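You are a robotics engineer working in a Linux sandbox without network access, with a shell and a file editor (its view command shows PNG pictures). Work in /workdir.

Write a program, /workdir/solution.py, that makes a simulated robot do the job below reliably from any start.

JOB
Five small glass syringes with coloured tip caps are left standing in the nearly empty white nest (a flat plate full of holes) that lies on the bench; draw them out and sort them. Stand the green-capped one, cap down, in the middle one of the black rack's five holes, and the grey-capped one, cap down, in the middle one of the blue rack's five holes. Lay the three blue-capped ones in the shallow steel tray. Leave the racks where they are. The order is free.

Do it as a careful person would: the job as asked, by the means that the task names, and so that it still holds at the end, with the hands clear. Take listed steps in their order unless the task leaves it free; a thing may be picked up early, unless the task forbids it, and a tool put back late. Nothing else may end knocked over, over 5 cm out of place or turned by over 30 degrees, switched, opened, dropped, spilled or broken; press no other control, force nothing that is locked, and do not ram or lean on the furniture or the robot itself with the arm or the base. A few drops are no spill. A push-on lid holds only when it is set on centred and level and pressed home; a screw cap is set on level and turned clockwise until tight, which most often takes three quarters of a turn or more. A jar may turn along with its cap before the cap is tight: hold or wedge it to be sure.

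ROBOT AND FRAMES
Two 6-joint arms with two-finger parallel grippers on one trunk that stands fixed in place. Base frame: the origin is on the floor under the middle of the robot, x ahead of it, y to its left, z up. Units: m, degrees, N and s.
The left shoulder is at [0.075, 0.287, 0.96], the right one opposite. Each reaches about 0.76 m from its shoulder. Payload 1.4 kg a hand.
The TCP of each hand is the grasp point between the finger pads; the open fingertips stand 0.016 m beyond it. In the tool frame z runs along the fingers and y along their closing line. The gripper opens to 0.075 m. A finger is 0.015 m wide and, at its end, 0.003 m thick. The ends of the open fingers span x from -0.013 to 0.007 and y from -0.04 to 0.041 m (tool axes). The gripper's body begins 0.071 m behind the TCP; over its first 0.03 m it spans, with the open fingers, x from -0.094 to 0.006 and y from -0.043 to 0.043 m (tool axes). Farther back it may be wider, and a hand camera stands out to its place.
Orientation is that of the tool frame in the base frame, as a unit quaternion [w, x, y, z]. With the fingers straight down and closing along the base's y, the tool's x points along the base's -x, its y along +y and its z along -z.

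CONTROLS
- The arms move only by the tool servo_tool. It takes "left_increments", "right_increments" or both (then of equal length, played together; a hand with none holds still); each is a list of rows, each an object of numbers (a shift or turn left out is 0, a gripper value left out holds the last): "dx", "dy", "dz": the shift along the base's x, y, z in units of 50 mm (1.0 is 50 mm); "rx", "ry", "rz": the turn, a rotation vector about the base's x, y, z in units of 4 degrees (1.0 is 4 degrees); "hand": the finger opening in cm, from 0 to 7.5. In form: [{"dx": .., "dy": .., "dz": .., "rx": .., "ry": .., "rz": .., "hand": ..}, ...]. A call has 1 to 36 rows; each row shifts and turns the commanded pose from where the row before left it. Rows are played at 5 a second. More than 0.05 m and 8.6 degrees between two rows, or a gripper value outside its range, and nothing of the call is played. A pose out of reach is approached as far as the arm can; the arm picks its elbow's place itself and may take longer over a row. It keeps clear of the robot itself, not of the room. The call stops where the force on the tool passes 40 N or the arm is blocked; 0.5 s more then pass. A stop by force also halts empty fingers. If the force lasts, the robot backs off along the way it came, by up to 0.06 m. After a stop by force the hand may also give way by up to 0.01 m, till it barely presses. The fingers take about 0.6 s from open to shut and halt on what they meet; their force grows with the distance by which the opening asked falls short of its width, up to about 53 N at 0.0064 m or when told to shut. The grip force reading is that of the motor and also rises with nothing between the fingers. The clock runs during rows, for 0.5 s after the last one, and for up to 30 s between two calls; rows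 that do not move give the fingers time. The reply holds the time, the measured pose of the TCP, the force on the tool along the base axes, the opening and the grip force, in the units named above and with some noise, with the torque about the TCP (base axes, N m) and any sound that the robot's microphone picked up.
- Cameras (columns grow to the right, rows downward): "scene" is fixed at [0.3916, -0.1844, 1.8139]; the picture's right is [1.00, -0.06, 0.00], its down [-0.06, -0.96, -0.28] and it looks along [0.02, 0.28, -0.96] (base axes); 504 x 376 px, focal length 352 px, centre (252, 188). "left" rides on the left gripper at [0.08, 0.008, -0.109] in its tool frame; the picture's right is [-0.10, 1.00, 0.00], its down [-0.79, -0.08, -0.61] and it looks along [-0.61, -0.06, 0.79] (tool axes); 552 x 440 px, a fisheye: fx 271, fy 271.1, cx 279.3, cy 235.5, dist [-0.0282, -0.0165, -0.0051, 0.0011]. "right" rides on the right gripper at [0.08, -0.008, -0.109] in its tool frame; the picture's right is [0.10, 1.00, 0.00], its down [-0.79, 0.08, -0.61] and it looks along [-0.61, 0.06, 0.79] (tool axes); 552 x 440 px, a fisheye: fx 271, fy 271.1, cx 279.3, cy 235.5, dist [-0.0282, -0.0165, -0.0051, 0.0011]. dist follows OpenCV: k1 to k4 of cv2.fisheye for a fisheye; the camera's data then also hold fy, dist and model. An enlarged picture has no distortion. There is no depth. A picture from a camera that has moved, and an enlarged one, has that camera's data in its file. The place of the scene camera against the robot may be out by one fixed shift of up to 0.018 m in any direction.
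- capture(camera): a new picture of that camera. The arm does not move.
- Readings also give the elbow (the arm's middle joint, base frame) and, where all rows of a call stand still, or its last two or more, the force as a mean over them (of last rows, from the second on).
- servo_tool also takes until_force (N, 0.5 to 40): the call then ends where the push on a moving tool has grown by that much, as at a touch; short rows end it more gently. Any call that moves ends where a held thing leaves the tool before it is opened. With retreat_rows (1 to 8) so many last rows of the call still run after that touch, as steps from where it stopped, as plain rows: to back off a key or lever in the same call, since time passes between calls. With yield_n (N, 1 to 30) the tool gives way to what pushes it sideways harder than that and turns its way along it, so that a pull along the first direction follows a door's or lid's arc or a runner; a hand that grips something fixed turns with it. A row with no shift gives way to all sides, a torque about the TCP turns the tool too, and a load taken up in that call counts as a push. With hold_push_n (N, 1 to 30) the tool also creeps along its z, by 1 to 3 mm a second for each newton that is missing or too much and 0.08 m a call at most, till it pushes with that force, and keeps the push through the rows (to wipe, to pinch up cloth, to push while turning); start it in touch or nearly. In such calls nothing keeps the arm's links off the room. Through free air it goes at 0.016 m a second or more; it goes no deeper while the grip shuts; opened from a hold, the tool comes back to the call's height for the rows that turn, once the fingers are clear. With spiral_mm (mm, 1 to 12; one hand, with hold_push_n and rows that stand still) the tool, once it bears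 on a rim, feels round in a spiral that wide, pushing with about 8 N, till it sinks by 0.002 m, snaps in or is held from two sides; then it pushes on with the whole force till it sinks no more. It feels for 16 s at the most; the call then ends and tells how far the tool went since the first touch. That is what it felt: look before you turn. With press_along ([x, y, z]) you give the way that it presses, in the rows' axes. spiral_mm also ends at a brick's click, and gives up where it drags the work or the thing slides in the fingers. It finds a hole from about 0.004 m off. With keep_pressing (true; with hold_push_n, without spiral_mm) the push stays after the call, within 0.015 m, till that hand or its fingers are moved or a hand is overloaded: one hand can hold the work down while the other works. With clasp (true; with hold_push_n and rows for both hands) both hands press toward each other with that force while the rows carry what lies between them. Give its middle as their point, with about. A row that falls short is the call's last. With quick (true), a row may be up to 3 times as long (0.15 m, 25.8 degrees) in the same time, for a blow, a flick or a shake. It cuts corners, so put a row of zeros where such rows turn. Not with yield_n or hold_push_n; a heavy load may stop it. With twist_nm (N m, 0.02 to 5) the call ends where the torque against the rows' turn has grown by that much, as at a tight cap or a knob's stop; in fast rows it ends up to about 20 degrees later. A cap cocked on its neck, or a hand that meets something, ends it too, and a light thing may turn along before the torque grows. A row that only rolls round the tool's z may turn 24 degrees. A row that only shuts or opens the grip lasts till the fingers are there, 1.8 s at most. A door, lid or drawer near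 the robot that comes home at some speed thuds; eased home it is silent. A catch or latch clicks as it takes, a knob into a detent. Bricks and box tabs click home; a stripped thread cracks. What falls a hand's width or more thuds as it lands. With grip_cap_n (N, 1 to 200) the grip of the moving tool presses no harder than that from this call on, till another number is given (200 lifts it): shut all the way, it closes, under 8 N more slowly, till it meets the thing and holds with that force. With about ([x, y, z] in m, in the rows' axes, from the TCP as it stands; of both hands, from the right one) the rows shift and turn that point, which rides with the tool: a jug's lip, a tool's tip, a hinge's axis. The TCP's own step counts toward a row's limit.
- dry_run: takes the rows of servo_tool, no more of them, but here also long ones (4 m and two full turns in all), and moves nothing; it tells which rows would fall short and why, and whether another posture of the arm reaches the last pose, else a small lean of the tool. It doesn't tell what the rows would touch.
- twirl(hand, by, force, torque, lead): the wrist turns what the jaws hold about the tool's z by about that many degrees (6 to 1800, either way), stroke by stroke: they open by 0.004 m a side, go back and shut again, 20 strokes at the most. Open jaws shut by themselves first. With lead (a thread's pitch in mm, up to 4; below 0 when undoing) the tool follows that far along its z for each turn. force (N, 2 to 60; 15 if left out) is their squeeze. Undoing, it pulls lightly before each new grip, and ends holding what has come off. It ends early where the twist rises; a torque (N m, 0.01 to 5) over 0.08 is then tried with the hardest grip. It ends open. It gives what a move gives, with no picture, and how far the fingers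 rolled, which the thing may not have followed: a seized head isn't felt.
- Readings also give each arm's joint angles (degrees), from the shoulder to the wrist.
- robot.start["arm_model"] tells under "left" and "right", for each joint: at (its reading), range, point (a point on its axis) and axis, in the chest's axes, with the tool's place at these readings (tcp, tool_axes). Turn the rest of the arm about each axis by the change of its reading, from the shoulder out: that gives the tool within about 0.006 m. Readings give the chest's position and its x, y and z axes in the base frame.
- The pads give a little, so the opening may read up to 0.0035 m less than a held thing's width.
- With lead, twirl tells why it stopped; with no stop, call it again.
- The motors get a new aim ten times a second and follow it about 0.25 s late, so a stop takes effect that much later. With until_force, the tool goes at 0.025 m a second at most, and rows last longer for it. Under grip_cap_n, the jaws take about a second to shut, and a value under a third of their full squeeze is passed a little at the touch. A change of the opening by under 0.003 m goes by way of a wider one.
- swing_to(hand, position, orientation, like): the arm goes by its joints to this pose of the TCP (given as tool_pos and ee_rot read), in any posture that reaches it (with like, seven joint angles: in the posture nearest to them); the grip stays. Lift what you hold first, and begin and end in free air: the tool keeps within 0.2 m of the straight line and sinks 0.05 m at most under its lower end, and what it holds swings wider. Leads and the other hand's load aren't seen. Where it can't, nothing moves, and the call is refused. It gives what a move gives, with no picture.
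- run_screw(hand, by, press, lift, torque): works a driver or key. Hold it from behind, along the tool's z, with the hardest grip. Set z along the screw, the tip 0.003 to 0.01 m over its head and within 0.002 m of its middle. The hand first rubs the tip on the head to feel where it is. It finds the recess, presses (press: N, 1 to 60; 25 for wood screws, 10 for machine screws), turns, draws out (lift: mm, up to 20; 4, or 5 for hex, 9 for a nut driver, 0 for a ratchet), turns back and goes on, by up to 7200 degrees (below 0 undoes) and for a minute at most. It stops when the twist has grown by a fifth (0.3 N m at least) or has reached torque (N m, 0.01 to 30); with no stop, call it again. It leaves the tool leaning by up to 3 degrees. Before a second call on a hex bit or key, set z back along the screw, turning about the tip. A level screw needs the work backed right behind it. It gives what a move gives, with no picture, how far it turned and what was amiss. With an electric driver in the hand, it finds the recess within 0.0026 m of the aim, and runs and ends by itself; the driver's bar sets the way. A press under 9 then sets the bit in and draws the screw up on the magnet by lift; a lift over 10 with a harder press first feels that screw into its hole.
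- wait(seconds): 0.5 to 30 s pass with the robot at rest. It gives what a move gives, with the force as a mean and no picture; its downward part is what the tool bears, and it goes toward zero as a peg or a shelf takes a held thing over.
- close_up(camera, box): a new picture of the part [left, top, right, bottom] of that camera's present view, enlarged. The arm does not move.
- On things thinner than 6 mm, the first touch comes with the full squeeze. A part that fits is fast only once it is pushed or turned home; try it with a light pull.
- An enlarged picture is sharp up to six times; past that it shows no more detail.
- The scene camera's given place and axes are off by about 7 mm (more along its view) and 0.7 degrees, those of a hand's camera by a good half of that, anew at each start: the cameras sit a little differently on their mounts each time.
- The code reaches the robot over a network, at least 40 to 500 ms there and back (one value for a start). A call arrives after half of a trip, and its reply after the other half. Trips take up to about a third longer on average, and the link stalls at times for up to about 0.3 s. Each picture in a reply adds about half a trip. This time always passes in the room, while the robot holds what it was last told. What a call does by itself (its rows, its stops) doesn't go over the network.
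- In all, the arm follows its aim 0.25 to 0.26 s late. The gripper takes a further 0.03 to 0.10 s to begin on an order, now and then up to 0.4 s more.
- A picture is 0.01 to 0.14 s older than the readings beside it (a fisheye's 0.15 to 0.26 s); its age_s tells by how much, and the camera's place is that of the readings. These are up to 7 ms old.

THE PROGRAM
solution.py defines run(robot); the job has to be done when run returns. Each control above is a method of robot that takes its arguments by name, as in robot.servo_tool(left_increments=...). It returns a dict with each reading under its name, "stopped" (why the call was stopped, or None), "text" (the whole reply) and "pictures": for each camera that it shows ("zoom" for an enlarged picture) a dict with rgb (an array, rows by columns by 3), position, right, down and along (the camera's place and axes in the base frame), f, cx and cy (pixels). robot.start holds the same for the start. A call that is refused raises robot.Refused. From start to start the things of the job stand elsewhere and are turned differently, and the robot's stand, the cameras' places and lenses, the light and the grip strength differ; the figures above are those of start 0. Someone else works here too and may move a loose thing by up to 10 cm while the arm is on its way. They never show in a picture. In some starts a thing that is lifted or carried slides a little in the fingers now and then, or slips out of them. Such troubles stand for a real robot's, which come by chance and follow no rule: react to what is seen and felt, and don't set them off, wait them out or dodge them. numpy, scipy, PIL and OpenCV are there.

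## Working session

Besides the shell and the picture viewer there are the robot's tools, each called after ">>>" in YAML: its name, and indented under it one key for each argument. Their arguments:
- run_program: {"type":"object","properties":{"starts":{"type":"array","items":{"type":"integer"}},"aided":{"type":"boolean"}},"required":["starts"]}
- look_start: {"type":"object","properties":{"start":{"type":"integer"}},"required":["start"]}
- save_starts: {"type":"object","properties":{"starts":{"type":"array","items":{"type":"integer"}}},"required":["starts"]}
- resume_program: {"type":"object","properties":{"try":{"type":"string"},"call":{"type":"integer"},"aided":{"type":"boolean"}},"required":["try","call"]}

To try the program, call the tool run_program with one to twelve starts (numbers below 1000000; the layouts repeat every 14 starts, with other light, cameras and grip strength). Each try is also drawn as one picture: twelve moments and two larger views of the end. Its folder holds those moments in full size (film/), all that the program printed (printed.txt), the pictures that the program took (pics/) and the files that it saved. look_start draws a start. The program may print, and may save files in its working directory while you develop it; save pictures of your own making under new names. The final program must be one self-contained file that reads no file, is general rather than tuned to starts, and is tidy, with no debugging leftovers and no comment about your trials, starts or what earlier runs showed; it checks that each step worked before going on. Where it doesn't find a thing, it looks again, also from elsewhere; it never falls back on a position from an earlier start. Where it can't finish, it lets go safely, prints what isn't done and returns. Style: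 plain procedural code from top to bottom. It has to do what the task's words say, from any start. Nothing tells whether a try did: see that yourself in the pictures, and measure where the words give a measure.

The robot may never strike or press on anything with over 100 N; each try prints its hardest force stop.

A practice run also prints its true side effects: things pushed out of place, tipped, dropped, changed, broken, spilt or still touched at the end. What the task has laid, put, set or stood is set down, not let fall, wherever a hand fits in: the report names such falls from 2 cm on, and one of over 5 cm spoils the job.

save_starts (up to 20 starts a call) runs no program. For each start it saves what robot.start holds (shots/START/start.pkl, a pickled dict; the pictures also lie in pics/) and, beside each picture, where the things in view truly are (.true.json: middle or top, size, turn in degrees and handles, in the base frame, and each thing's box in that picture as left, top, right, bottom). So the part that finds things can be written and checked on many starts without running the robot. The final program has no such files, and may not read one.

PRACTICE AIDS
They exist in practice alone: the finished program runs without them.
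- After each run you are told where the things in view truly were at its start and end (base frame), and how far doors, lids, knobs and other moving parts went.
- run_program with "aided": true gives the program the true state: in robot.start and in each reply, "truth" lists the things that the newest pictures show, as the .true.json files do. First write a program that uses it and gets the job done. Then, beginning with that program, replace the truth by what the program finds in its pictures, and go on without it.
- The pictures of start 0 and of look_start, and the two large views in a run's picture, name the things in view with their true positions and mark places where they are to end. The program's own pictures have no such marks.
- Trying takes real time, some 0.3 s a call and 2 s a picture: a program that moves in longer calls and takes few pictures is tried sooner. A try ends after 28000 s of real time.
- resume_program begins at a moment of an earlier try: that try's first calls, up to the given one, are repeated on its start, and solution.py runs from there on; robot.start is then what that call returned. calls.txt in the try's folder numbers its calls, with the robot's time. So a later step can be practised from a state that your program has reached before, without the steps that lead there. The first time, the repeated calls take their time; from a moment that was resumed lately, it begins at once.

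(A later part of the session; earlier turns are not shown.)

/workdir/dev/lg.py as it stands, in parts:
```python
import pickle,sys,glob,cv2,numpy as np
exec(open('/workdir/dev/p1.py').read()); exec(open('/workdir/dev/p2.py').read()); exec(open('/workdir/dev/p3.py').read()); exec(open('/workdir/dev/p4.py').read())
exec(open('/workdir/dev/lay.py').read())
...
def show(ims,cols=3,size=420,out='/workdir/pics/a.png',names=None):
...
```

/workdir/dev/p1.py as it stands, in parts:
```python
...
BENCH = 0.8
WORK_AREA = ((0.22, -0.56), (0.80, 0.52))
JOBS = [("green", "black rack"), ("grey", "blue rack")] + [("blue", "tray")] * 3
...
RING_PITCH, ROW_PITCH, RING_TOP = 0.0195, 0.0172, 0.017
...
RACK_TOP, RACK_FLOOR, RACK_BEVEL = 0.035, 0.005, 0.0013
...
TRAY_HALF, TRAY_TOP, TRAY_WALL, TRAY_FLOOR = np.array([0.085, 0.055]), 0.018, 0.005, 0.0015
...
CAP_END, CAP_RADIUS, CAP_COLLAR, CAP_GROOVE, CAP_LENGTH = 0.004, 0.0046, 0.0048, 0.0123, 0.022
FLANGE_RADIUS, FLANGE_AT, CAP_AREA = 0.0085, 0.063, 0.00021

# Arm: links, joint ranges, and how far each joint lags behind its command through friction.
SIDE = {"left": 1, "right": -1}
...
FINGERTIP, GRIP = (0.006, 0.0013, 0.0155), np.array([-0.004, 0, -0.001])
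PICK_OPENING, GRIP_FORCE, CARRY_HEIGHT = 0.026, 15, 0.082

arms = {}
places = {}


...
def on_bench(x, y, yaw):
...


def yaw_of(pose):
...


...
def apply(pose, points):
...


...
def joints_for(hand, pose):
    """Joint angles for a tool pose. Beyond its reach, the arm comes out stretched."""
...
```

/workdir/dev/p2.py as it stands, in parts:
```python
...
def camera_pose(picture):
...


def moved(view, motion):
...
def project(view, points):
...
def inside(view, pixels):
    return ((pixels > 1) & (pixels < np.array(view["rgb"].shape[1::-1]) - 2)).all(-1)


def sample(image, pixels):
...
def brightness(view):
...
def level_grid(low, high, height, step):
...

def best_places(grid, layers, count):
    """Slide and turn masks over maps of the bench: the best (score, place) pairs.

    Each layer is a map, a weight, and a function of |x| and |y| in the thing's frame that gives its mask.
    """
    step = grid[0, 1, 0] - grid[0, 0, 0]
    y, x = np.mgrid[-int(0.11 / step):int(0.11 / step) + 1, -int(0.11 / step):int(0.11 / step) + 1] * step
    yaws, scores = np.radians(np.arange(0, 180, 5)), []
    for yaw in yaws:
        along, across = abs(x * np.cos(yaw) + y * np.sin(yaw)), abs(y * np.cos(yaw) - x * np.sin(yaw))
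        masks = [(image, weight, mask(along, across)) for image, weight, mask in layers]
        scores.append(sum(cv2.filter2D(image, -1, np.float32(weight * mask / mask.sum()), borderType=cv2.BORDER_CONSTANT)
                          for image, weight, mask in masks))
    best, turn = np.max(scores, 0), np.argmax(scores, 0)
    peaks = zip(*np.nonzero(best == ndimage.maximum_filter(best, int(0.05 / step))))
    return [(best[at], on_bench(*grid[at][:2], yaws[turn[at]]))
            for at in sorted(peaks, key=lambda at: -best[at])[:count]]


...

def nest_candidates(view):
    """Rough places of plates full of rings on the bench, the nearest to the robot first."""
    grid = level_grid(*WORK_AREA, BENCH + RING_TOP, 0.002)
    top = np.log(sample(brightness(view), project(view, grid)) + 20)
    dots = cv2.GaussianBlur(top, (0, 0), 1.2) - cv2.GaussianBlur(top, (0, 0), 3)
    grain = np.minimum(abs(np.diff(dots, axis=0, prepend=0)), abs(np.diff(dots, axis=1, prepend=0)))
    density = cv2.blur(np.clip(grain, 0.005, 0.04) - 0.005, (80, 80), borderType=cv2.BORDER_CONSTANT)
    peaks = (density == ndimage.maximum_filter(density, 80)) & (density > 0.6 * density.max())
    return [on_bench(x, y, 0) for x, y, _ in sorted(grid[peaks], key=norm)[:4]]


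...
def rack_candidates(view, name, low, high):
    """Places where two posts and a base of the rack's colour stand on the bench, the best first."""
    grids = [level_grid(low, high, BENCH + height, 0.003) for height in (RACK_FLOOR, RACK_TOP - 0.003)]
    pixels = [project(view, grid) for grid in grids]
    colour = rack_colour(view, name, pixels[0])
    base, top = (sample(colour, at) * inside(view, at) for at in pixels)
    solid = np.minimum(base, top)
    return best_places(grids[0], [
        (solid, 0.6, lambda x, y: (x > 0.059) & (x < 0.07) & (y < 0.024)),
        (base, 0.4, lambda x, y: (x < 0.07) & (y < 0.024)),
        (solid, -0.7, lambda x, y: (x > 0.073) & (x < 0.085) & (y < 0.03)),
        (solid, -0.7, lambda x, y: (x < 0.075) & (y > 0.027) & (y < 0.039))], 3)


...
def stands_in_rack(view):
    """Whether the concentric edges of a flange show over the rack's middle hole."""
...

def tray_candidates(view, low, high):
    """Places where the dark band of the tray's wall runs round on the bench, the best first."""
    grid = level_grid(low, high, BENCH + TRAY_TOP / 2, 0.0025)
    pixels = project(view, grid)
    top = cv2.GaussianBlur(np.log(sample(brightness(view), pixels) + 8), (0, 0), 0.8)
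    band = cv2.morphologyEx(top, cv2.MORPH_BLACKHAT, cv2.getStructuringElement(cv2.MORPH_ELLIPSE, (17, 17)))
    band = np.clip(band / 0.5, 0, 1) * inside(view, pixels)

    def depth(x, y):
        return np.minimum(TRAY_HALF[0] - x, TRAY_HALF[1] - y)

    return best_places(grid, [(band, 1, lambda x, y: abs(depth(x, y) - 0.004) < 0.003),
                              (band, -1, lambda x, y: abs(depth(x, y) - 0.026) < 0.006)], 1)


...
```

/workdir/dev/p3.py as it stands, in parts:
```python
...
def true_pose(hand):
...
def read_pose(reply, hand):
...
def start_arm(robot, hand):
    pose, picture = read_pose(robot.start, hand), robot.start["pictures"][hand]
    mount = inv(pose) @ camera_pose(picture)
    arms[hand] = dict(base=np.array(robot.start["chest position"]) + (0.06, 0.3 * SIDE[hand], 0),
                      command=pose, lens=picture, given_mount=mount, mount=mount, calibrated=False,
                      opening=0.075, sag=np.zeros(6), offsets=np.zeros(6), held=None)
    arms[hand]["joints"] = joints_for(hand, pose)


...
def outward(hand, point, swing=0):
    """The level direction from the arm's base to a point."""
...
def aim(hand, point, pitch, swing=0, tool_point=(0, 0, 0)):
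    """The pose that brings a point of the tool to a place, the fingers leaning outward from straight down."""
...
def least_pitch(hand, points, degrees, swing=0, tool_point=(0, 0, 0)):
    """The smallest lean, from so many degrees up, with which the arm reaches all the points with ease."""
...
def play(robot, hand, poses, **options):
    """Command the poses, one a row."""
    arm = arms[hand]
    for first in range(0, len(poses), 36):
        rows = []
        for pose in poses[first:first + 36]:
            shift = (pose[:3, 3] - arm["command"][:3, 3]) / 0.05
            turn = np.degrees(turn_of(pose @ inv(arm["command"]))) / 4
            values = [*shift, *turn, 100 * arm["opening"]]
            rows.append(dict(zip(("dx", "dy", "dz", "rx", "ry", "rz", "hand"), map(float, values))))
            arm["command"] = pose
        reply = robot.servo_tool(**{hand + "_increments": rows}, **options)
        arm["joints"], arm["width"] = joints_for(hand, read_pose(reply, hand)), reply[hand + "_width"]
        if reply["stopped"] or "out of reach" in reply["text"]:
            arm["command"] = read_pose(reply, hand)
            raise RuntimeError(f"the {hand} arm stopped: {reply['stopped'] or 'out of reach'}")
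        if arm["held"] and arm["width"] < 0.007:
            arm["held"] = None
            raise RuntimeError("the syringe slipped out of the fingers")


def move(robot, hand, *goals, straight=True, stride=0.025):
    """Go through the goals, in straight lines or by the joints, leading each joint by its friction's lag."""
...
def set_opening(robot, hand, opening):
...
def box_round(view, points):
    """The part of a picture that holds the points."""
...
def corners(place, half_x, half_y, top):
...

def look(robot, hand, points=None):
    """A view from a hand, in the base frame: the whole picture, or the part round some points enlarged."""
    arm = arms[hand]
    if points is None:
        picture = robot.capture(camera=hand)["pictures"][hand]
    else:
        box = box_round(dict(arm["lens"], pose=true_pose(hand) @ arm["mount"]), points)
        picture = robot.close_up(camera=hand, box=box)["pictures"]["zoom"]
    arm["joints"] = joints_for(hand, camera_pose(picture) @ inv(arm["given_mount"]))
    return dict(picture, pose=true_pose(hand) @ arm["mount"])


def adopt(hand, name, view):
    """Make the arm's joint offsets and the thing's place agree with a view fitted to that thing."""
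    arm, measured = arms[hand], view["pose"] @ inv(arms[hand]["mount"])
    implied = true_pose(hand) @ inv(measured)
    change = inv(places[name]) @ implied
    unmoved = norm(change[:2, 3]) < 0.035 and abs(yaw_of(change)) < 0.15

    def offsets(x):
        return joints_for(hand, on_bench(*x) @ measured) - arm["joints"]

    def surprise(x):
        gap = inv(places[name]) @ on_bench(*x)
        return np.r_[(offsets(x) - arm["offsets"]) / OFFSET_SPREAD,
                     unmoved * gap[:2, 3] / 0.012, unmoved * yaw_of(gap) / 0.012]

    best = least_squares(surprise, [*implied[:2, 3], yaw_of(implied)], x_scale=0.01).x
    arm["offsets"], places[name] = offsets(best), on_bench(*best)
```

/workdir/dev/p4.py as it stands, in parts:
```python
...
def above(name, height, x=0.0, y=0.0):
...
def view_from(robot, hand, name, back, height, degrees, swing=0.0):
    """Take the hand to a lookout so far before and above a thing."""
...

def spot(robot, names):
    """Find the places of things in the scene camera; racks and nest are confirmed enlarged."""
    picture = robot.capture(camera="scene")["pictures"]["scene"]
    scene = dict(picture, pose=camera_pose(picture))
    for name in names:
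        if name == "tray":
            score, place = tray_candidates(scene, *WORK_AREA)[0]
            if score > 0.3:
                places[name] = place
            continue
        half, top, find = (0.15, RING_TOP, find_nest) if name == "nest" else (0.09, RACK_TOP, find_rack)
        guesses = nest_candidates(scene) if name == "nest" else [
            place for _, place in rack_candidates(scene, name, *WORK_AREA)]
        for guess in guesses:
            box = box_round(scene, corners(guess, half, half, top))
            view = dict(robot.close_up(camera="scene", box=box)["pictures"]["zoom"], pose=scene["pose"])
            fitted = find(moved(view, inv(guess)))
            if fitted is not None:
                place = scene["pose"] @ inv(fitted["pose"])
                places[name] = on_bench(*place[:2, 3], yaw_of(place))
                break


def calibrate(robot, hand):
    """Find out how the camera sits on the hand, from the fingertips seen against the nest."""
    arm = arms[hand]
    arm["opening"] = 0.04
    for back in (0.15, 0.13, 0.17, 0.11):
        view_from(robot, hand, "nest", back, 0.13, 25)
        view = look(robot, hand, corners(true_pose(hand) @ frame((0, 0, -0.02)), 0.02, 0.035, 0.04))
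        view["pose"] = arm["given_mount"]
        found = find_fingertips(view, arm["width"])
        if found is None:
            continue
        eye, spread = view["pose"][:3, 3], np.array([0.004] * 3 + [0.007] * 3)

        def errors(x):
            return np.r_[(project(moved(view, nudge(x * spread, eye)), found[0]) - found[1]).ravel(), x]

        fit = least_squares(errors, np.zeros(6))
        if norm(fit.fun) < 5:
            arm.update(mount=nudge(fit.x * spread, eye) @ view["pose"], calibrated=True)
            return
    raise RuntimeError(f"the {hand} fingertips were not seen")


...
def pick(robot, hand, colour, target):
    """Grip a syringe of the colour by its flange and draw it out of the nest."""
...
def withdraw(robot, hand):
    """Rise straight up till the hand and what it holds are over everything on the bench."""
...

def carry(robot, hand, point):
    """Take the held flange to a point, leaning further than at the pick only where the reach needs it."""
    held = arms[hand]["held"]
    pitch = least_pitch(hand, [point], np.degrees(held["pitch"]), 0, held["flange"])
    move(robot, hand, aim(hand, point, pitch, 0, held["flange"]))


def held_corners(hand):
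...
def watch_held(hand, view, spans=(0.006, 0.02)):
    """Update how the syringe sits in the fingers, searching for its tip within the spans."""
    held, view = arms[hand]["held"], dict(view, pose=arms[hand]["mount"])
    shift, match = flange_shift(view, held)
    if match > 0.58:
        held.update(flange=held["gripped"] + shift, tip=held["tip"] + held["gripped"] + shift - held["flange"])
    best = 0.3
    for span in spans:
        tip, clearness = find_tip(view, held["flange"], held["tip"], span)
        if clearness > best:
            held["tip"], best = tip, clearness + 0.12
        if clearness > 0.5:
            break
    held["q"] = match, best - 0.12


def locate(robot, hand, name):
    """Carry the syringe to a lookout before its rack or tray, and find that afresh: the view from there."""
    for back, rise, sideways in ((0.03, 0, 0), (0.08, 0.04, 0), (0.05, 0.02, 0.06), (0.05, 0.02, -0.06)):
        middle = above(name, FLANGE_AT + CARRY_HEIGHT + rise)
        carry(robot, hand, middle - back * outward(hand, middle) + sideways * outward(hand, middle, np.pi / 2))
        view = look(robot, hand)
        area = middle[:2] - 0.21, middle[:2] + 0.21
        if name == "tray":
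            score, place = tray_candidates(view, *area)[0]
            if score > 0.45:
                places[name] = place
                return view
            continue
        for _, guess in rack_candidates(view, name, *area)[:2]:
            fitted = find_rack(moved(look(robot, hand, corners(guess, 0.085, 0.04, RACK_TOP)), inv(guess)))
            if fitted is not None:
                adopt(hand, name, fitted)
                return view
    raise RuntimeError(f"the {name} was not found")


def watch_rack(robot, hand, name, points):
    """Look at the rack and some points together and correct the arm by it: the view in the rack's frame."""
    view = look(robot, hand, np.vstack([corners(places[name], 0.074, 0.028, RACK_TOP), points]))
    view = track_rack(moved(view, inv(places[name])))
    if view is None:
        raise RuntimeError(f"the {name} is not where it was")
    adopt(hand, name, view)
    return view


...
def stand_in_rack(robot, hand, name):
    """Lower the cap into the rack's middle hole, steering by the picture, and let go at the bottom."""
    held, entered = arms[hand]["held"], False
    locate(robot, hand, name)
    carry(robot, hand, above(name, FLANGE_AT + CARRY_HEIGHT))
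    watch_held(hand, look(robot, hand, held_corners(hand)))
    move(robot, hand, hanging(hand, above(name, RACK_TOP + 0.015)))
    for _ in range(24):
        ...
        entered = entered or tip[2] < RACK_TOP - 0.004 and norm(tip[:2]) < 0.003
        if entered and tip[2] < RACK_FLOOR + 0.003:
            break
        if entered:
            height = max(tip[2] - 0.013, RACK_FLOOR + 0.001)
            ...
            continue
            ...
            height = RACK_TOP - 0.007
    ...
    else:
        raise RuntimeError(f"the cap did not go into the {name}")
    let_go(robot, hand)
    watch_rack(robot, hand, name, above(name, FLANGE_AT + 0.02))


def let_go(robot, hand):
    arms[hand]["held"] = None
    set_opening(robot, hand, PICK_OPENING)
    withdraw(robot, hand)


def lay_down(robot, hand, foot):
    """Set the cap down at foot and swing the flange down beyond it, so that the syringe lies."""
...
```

```bash
cd /workdir; python - <<'EOF'
def sub(f,a,b):
    s=open(f).read(); assert s.count(a)==1,(f,a,s.count(a)); open(f,'w').write(s.replace(a,b))
def between(f,a,b,new):
    s=open(f).read(); i=s.index(a); j=s.index(b,i) if b else len(s); open(f,'w').write(s[:i]+new+s[j:])
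sub('dev/p1.py','0.063, 0.00021\n','0.063, 0.00022\n')
sub('dev/p1.py','arms = {}\nplaces = {}\n','arms = {}\nplaces = {}\n')
sub('dev/p2.py','''    return ((pixels > 1) & (pixels < np.array(view["rgb"].shape[1::-1]) - 2)).all(-1)
''','''    lit = view.get("model") != "fisheye" or norm(pixels - (view["cx"], view["cy"]), axis=-1) < 1.03 * view["f"]
    return lit & ((pixels > 1) & (pixels < np.array(view["rgb"].shape[1::-1]) - 2)).all(-1)
''')
sub('dev/p2.py','''def nest_candidates(view):
    """Rough places of plates full of rings on the bench, the nearest to the robot first."""
    grid = level_grid(*WORK_AREA, BENCH''','''def nest_candidates(view, low, high):
    """Rough places of plates full of rings on the bench, the nearest to the robot first."""
    grid = level_grid(low, high, BENCH''')
sub('dev/p2.py','''    return best_places(grids[0], [
''','''    candidates = best_places(grids[0], [
''')
sub('dev/p2.py','''(y > 0.027) & (y < 0.039))], 3)
''','''(y > 0.027) & (y < 0.039))])
    return [place for score, place in candidates[:5] if score > 0.25]
''')
sub('dev/p2.py','def best_places(grid, layers, count):','def best_places(grid, layers):')
sub('dev/p2.py','''    return [(best[at], on_bench(*grid[at][:2], yaws[turn[at]]))
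            for at in sorted(peaks, key=lambda at: -best[at])[:count]]''','''    return [(best[at], on_bench(*grid[at][:2], yaws[turn[at]])) for at in sorted(peaks, key=lambda at: -best[at])[:5]]''')
sub('dev/p2.py','for score, place in candidates[:5] if','for score, place in candidates if')
sub('dev/p2.py','the best (score, place) pairs.','the five best (score, place) pairs.')
sub('dev/p2.py','''def tray_candidates(view, low, high):
    """Places where the dark band of the tray's wall runs round on the bench, the best first."""''','''def find_tray(view, low, high):
    """How well the dark band of the tray's wall shows on the bench, and where it shows best."""''')
sub('dev/p2.py','< 0.006)], 1)','< 0.006)])[0]')
s=open('dev/p2.py').read().rstrip('\n')+'''


def bare_spot(view, hand):
    """The plainest place on the bench within easy reach of a hand."""
    grid = level_grid(*WORK_AREA, BENCH + CAP_RADIUS, 0.003)
    top = np.log(sample(brightness(view), project(view, grid)) + 20)
    clutter = cv2.blur(ndimage.morphological_gradient(top, 3), (45, 45))
    near = (abs(norm((grid - arms[hand]["base"])[..., :2], axis=2) - 0.42) < 0.06) & (grid[..., 0] > 0.4)
    return grid[near][clutter[near].argmin()]


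'''
open('dev/p2.py','w').write(s)
sub('dev/p3.py','''        if reply["stopped"] or "out of reach" in reply["text"]:
            arm["command"] = read_pose(reply, hand)
            raise RuntimeError(f"the {hand} arm stopped: {reply['stopped'] or 'out of reach'}")
        if arm["held"] and arm["width"] < 0.007:
            arm["held"] = None
            raise RuntimeError("the syringe slipped out of the fingers")
''','''        trouble = reply["stopped"] or "out of reach" in reply["text"] and "out of reach"
        if arm["held"] and arm["width"] < 0.007:
            arm["held"], trouble = None, "the syringe slipped out of the fingers"
        if trouble:
            arm["command"] = read_pose(reply, hand)
            raise RuntimeError(f"the {hand} arm stopped: {trouble}")
''')
sub('dev/p3.py','command=pose, lens=picture, given_mount','command=pose, given_mount')
between('dev/p3.py','def look(','def adopt(','''def look(robot, camera, points=None):
    """A camera's view in the base frame: the whole picture, or the part round some points enlarged."""
    arm, lens = arms.get(camera), robot.start["pictures"][camera]
    if points is None:
        picture = robot.capture(camera=camera)["pictures"][camera]
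    else:
        box = box_round(dict(lens, pose=true_pose(camera) @ arm["mount"] if arm else camera_pose(lens)), points)
        picture = robot.close_up(camera=camera, box=box)["pictures"]["zoom"]
    if not arm:
        return dict(picture, pose=camera_pose(picture))
    arm["joints"] = joints_for(camera, camera_pose(picture) @ inv(arm["given_mount"]))
    return dict(picture, pose=true_pose(camera) @ arm["mount"])


''')
f='dev/p4.py'
between(f,'def spot(','def calibrate(','''def spot(robot, camera, name):
    """Look for a thing and note its place: the camera's whole view, or None if the thing isn't in it."""
    view, area = look(robot, camera), WORK_AREA
    if camera in arms:
        point = true_pose(camera)[:3, 3]
        middle = (point + 0.04 * outward(camera, point))[:2]
        area = middle - 0.21, middle + 0.21
    if name == "tray":
        score, place = find_tray(view, *area)
        if score < (0.55 if camera in arms else 0.3):
            return None
        places[name] = place
        return view
    if name == "nest":
        guesses, size, find = nest_candidates(view, *area), (0.15, 0.15, RING_TOP), find_nest
    else:
        guesses, size, find = rack_candidates(view, name, *area), (0.085, 0.05, RACK_TOP), find_rack
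    for guess in guesses:
        fitted = find(moved(look(robot, camera, corners(guess, *size)), inv(guess)))
        if fitted is None:
            continue
        if camera in arms and name in places:
            adopt(camera, name, fitted)
        else:
            place = view["pose"] @ inv(fitted["pose"])
            places[name] = on_bench(*place[:2, 3], yaw_of(place))
        return view
    return None


def search(robot, hand, name):
    """Look for a thing with the hand's camera from place after place over the bench, then with the scene camera."""
    for y in (0.0, 0.2, 0.4):
        point = np.array([0.44, SIDE[hand] * y, BENCH + 0.18])
        move(robot, hand, aim(hand, point, least_pitch(hand, [point], 35)))
        if spot(robot, hand, name):
            return
    if not spot(robot, "scene", name):
        raise RuntimeError(f"the {name} was not found")


''')
sub(f,'    held["q"] = match, best - 0.12\n','')
between(f,'''        view = look(robot, hand)
        area = middle''','def watch_rack(','''        view = spot(robot, hand, name)
        if view:
            return view
    raise RuntimeError(f"the {name} is not near where it was")


''')
sub(f,'"""Lower the cap into the rack\'s middle hole, steering by the picture, and let go at the bottom."""','"""Lower the cap to the bottom of the rack\'s middle hole, steering by the picture."""')
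sub(f,'''        if entered and tip[2] < RACK_FLOOR + 0.003:
            break
''','''        if entered and tip[2] < RACK_FLOOR + 0.003:
            return
''')
sub(f,'''    else:
        raise RuntimeError(f"the cap did not go into the {name}")
    let_go(robot, hand)
    watch_rack(robot, hand, name, above(name, FLANGE_AT + 0.02))


def let_go(robot, hand):
    arms[hand]["held"] = None
    set_opening(robot, hand, PICK_OPENING)
    withdraw(robot, hand)
''','''    raise RuntimeError(f"the cap did not go into the {name}")
''')
sub(f,'''def carry(robot''','''def let_go(robot, hand):
    arms[hand]["held"] = None
    set_opening(robot, hand, PICK_OPENING)
    withdraw(robot, hand)


def carry(robot''')
between(f,'''    let_go(robot, hand)


def caps_in_tray''',None,'''

def least_room(room, gaps, count):
    """For each spot, the least room left round any of so many syringes if one lies there and the rest spread out."""
    if count <= 1:
        return room
    return np.minimum(room, [least_room(np.minimum(room, row), gaps, count - 1).max() for row in gaps])


def free_spot(hand, caps, count):
    """Where in the tray to set a cap down, so that the next syringes keep clear of the walls and of each other."""
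    axes = np.array([outward(hand, above("tray", 0), swing) for swing in (0, np.pi / 2)])
    feet = apply(places["tray"], level_grid(-TRAY_HALF, TRAY_HALF, TRAY_FLOOR + CAP_RADIUS, 0.004).reshape(-1, 3))
    outline = feet[:, None] + [(-0.004, -0.005), (-0.004, 0.005), (0.078, -0.016), (0.078, 0.016)] @ axes
    walls = (TRAY_HALF - TRAY_WALL - abs(apply(inv(places["tray"]), outline)[..., :2])).min((1, 2))
    feet, walls = feet[walls > 0.003], walls[walls > 0.003]

    def gaps(others):
        apart = abs((feet - others[:, None]) @ axes.T)
        return norm(np.maximum(apart - (0.07, 0), 0), axis=2) - 2 * FLANGE_RADIUS

    room = np.minimum(walls, gaps(caps - CAP_LENGTH / 2 * axes[0]).min(0, initial=1))
    return feet[(least_room(room, gaps(feet), count) + 0.1 * room).argmax()]


def lay_in_tray(robot, hand):
    """Lay the syringe in a free part of the tray."""
    held, view = arms[hand]["held"], locate(robot, hand, "tray")
    caps, own_cap = caps_in_tray(view), apply(true_pose(hand), 0.8 * held["tip"] + 0.2 * held["flange"])
    caps = caps[norm(project(view, caps) - project(view, own_cap), axis=1) > 0.09 * view["f"]]
    foot, planned = free_spot(hand, caps, JOBS.count(("blue", "tray")) - len(caps)), places["tray"]
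    carry(robot, hand, foot + (0, 0, FLANGE_AT + CARRY_HEIGHT))
    watch_held(hand, look(robot, hand, held_corners(hand)))
    seen, change = spot(robot, hand, "tray"), inv(planned) @ places["tray"]
    if not seen or norm(change[:2, 3]) > 0.012 or abs(change[1, 0]) > 0.2:
        raise RuntimeError("the tray is not where it was")
    lay_down(robot, hand, foot)


def lay_aside(robot, hand):
    """Lay a syringe that can't be taken to its place on a bare part of the bench."""
    middle = bare_spot(look(robot, "scene"), hand)
    foot = middle - FLANGE_AT / 2 * outward(hand, middle)
    carry(robot, hand, foot + (0, 0, FLANGE_AT + CARRY_HEIGHT))
    lay_down(robot, hand, foot)


def deliver(robot, hand, colour, target):
    """Bring a syringe of the colour to rest in its place, going on from whatever is already done."""
    if not arms[hand]["calibrated"]:
        calibrate(robot, hand)
    if not arms[hand]["held"]:
        pick(robot, hand, colour, target)
    if target == "tray":
        lay_in_tray(robot, hand)
    else:
        stand_in_rack(robot, hand, target)


def check(robot, hand, target, count, swing):
    """See that a syringe stands in the rack's middle hole, or that so many lie in the tray."""
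    view_from(robot, hand, target, 0.01, 0.15, 35, swing)
    view = spot(robot, hand, target)
    if view and target == "tray":
        if len(caps_in_tray(view)) >= count:
            return
    elif view and stands_in_rack(watch_rack(robot, hand, target, above(target, FLANGE_AT + 0.02))):
        return
    raise RuntimeError(f"the syringe is not seen in the {target}")


def attempt(step, robot, *arguments):
    """Carry out a step: whether it went without trouble."""
    try:
        step(robot, *arguments)
    except (RuntimeError, robot.Refused) as trouble:
        print(f"{step.__name__}: {trouble}")
        return False
    return True


def sort_one(robot, hand, colour, target, count):
    """Take one syringe to its place, starting over after trouble: whether it is seen there in the end."""
    arm = arms[hand]
    for _ in range(4):
        if attempt(deliver, robot, hand, colour, target):
            attempt(let_go, robot, hand)
            return any(attempt(check, robot, hand, target, count, swing) for swing in (0, 0.3, -0.3))
        attempt(withdraw if arm["held"] else let_go, robot, hand)
        attempt(search, robot, hand, target if arm["held"] else "nest")
    if arm["held"]:
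        attempt(lay_aside, robot, hand)
        attempt(let_go, robot, hand)
    return False


def run(robot):
    places.clear()
    for hand in SIDE:
        start_arm(robot, hand)
        attempt(park, robot, hand)
    for name in ("nest", "black rack", "blue rack", "tray"):
        spot(robot, "scene", name)
        for hand in SIDE:
            if name not in places:
                attempt(search, robot, hand, name)
                attempt(park, robot, hand)

    done, hand = [], "right"
    for colour, target in JOBS:
        if "nest" in places and target in places:
            nearer = "left" if above(target, 0)[1] > 0 else "right"
            if nearer != hand:
                attempt(park, robot, hand)
                hand = nearer
            if sort_one(robot, hand, colour, target, done.count(target) + 1):
                done.append(target)
                continue
        print(f"Not done: a {colour}-capped syringe is not in the {target}.")
    attempt(park, robot, hand)
    print(f"{len(done)} of {len(JOBS)} syringes are sorted.")
''')
EOF
cat > dev/dbg.py <<'EOF'


# ---- dev logging
import pickle, traceback, time, copy, builtins
np.set_printoptions(precision=1, suppress=True, linewidth=170)
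LOG=[]; SEEN={}; OUT=open('trace.txt','w'); STATE=dict(n=0,t=0,truth=None,q=[0,0])
def say(*a): builtins.print(STATE['n'],'%.0fs'%STATE['t'],*a,file=OUT,flush=True)
def mm(x): return (np.asarray(x)*1000).round(1)
class Spy:
    def __init__(s,r): s.r=r; s.start=r.start; s.Refused=r.Refused
    def __getattr__(s,name):
        def f(**kw):
            r=getattr(s.r,name)(**kw); STATE['n']+=1; STATE['t']=r.get('clock',STATE['t']); STATE['reply']=r
            if r.get('truth'):
                STATE['truth']=r['truth']
                for o in r['truth']:
                    if 'centre' in o and any(k in o['name'] for k in ('sample rack','steel tray','empty syringe nest','sample pot')):
                        old=SEEN.get(o['name']); SEEN[o['name']]=np.array(o['centre'])
                        if old is not None and norm(old-o['centre'])>.0025: say('MOVED',o['name'],mm(o['centre']-old))
            if 'sound' in r['text'].lower() or 'heard' in r['text'].lower(): say('SOUND',[l for l in r['text'].split('\n') if 'sound' in l.lower() or 'heard' in l.lower()])
            return r
        return f
def wrap(name,after):
    f=globals()[name]
    def g(*a,**k):
        r=f(*a,**k); after(r,*a,**k); return r
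    g.__name__=name; globals()[name]=g
def tr(key):
    return [(o['centre'],o['tilt'],o['foot_top_z'][0]) for o in STATE['truth'] or [] if key in o['name'] and 'centre' in o]
def _look(r,robot,hand,points=None):
    LOG.append(dict(n=STATE['n'],hand=hand,view=r,arm=copy.deepcopy(arms.get(hand)),places=dict(places),truth=STATE['reply'].get('truth')))
def _move(r,robot,hand,*goals,**k):
    say('  move',hand[0],'goal',mm(goals[-1][:3,3]),'err',mm(true_pose(hand)[:3,3]-goals[-1][:3,3]),'dq',np.degrees(arms[hand]['joints']+arms[hand]['offsets']-joints_for(hand,goals[-1])).round(2).tolist(),'w',arms[hand]['width'])
def _adopt(r,hand,name,view): say('  adopt',name,'tcp',mm(true_pose(hand)[:3,3]),'off',np.degrees(arms[hand]['offsets']),'place',mm(places[name][:2,3]),'%.1f'%np.degrees(yaw_of(places[name])))
def _held(r,hand,view,*a):
    h=arms[hand]['held']; say('  held fl',mm(h['flange']-h['gripped']),'tip',mm(h['tip']-h['gripped']+FLANGE_AT*h['up']),[round(float(x),2) for x in STATE['q']],[t for t in tr('capped') if norm(t[0]-apply(true_pose(hand),h['flange']/2+h['tip']/2))<.03],*[('RACK',mm(apply(inv(places[k])@true_pose(hand),h['tip'])).tolist()) for k in places if 'rack' in k and norm(places[k][:2,3]-true_pose(hand)[:2,3])<.02])
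wrap('flange_shift',lambda r,*a: STATE['q'].__setitem__(0,r[1])); wrap('find_tip',lambda r,*a: STATE['q'].__setitem__(1,r[1]))
wrap('look',_look); wrap('move',_move); wrap('adopt',_adopt); wrap('watch_held',_held)
wrap('caps_in_tray',lambda r,*a: say('CAPS',mm(r[:,:2]).tolist()))
wrap('free_spot',lambda r,hand,caps,count: say('FOOT',mm(r[:2]),count))
def print(x): say('DONE' if x.startswith('5 of') else 'TROUBLE',x,STATE['reply']['text'][-200:].replace('\n',' ') if 'stopped' in x else ''); builtins.print(x)
wrap('take_stock',lambda r,v: say('STOCK',{int(k):c for k,c in r.items()}))
wrap('plan_pick',lambda r,*a: say('PLAN',int(r[0]),np.degrees(r[1:])))
wrap('calibrate',lambda r,robot,hand: say('CAL',hand,mm(apply(arms[hand]['given_mount']@inv(arms[hand]['mount']),FINGERTIP))))
wrap('set_opening',lambda r,robot,hand,o: say('GRIP',o,arms[hand]['width'],STATE['reply'][hand+'_finger_force']))
wrap('spot',lambda r,robot,cam,name: say('SPOT',cam,name,mm(places[name][:2,3]).tolist(),round(np.degrees(yaw_of(places[name])))) if r else say('NOTE no',name,'in',cam))
_run=run
def run(robot):
    try: _run(Spy(robot))
    except Exception: say(traceback.format_exc()); builtins.print(traceback.format_exc()[-100:])
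    pickle.dump(LOG,open('log.pkl','wb'))
EOF
dev/b.sh dev/dbg.py; python -m pyflakes solution.py 2>&1 | head; cat dev/sm.py; cat > dev/t_fs.py <<'EOF'
__name__='x'
exec(open('/workdir/dev/lg.py').read())
import time
arms['left']=dict(base=np.array([.06,.3,.96])); ims=[]
for yaw in range(0,180,15):
    places['tray']=on_bench(.5,.3,np.radians(yaw)); caps=np.zeros((0,3)); im=np.full((220,220,3),255,np.uint8)
    px=lambda p: np.int32((np.asarray(p)[...,:2]-(.5,.3))*1000+110)
    cv2.polylines(im,[px(corners(places['tray'],.08,.05,0)[[0,2,6,4]])],True,(0,0,0))
    t=time.time()
    for k in range(3):
        f=free_spot('left',caps,3-k); caps=np.vstack([caps,f+(.011,0,0)])
        cv2.line(im,px(f).tolist(),px(f+(.064,0,0)).tolist(),(80*k,80*k,255),9); cv2.line(im,px(f+(.07,-.016,0)).tolist(),px(f+(.07,.016,0)).tolist(),(0,0,0),1)
    ims.append(im)
print(time.time()-t); show(ims,6,220)
EOF
python dev/t_fs.py
```

```text
python3.13: No module named pyflakes
import sys,glob,re,ast,numpy as np
for d in sorted(glob.glob('/workdir/runs/%s*'%sys.argv[1])):
    T=open(d+'/trace.txt').read().split('\n'); print('==',d.split('/')[-1],T[-2][:60])
    for l in T:
        if any(k in l for k in ('MOVED','SOUND','Error','TROUBLE','NOTE')): print('  ',l[:170])
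        m=re.search(r'held fl \[(.*?)\] tip \[(.*?)\] (\[.*?\])',l)
        if m:
            f=np.array(m[1].split(),float); t=np.array(m[2].split(),float); q=ast.literal_eval(m[3])
            if np.linalg.norm(f)>1.6 or np.linalg.norm(t)>5 or q[0]<.55 or .19<q[1]<.4: print('  ',l[:150])
    print('   grips',[l.split()[4][3:] for l in T if 'GRIP 0 ' in l],'racklooks',sum('RACK' in l for l in T))
0.18671178817749023
```

View /workdir/pics/a.png

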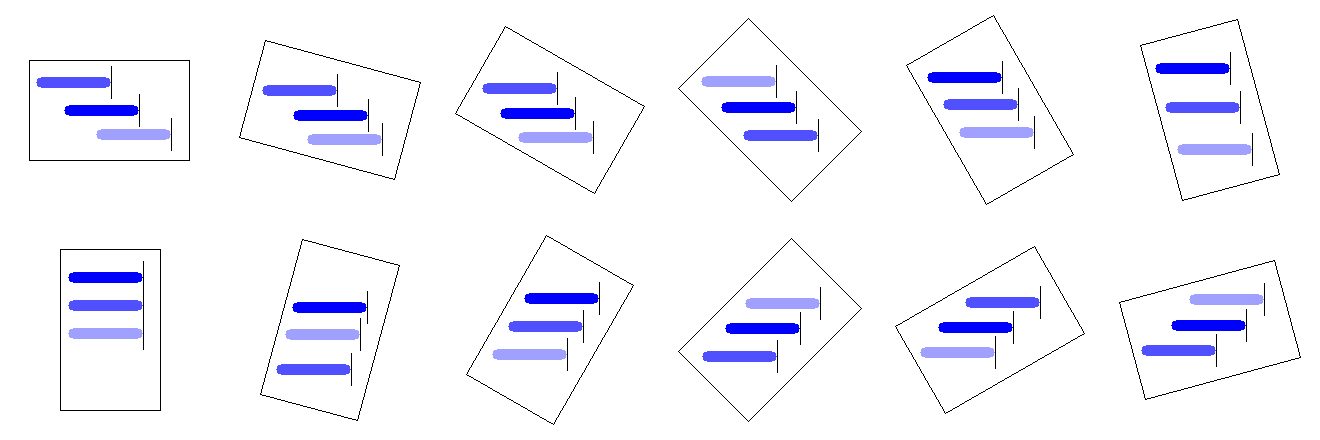

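```bash
cd /workdir; sed -i "s/or q\[0\]<.55 or/or q[0]<.3 or/" dev/sm.py
```

```text
(no output)
```

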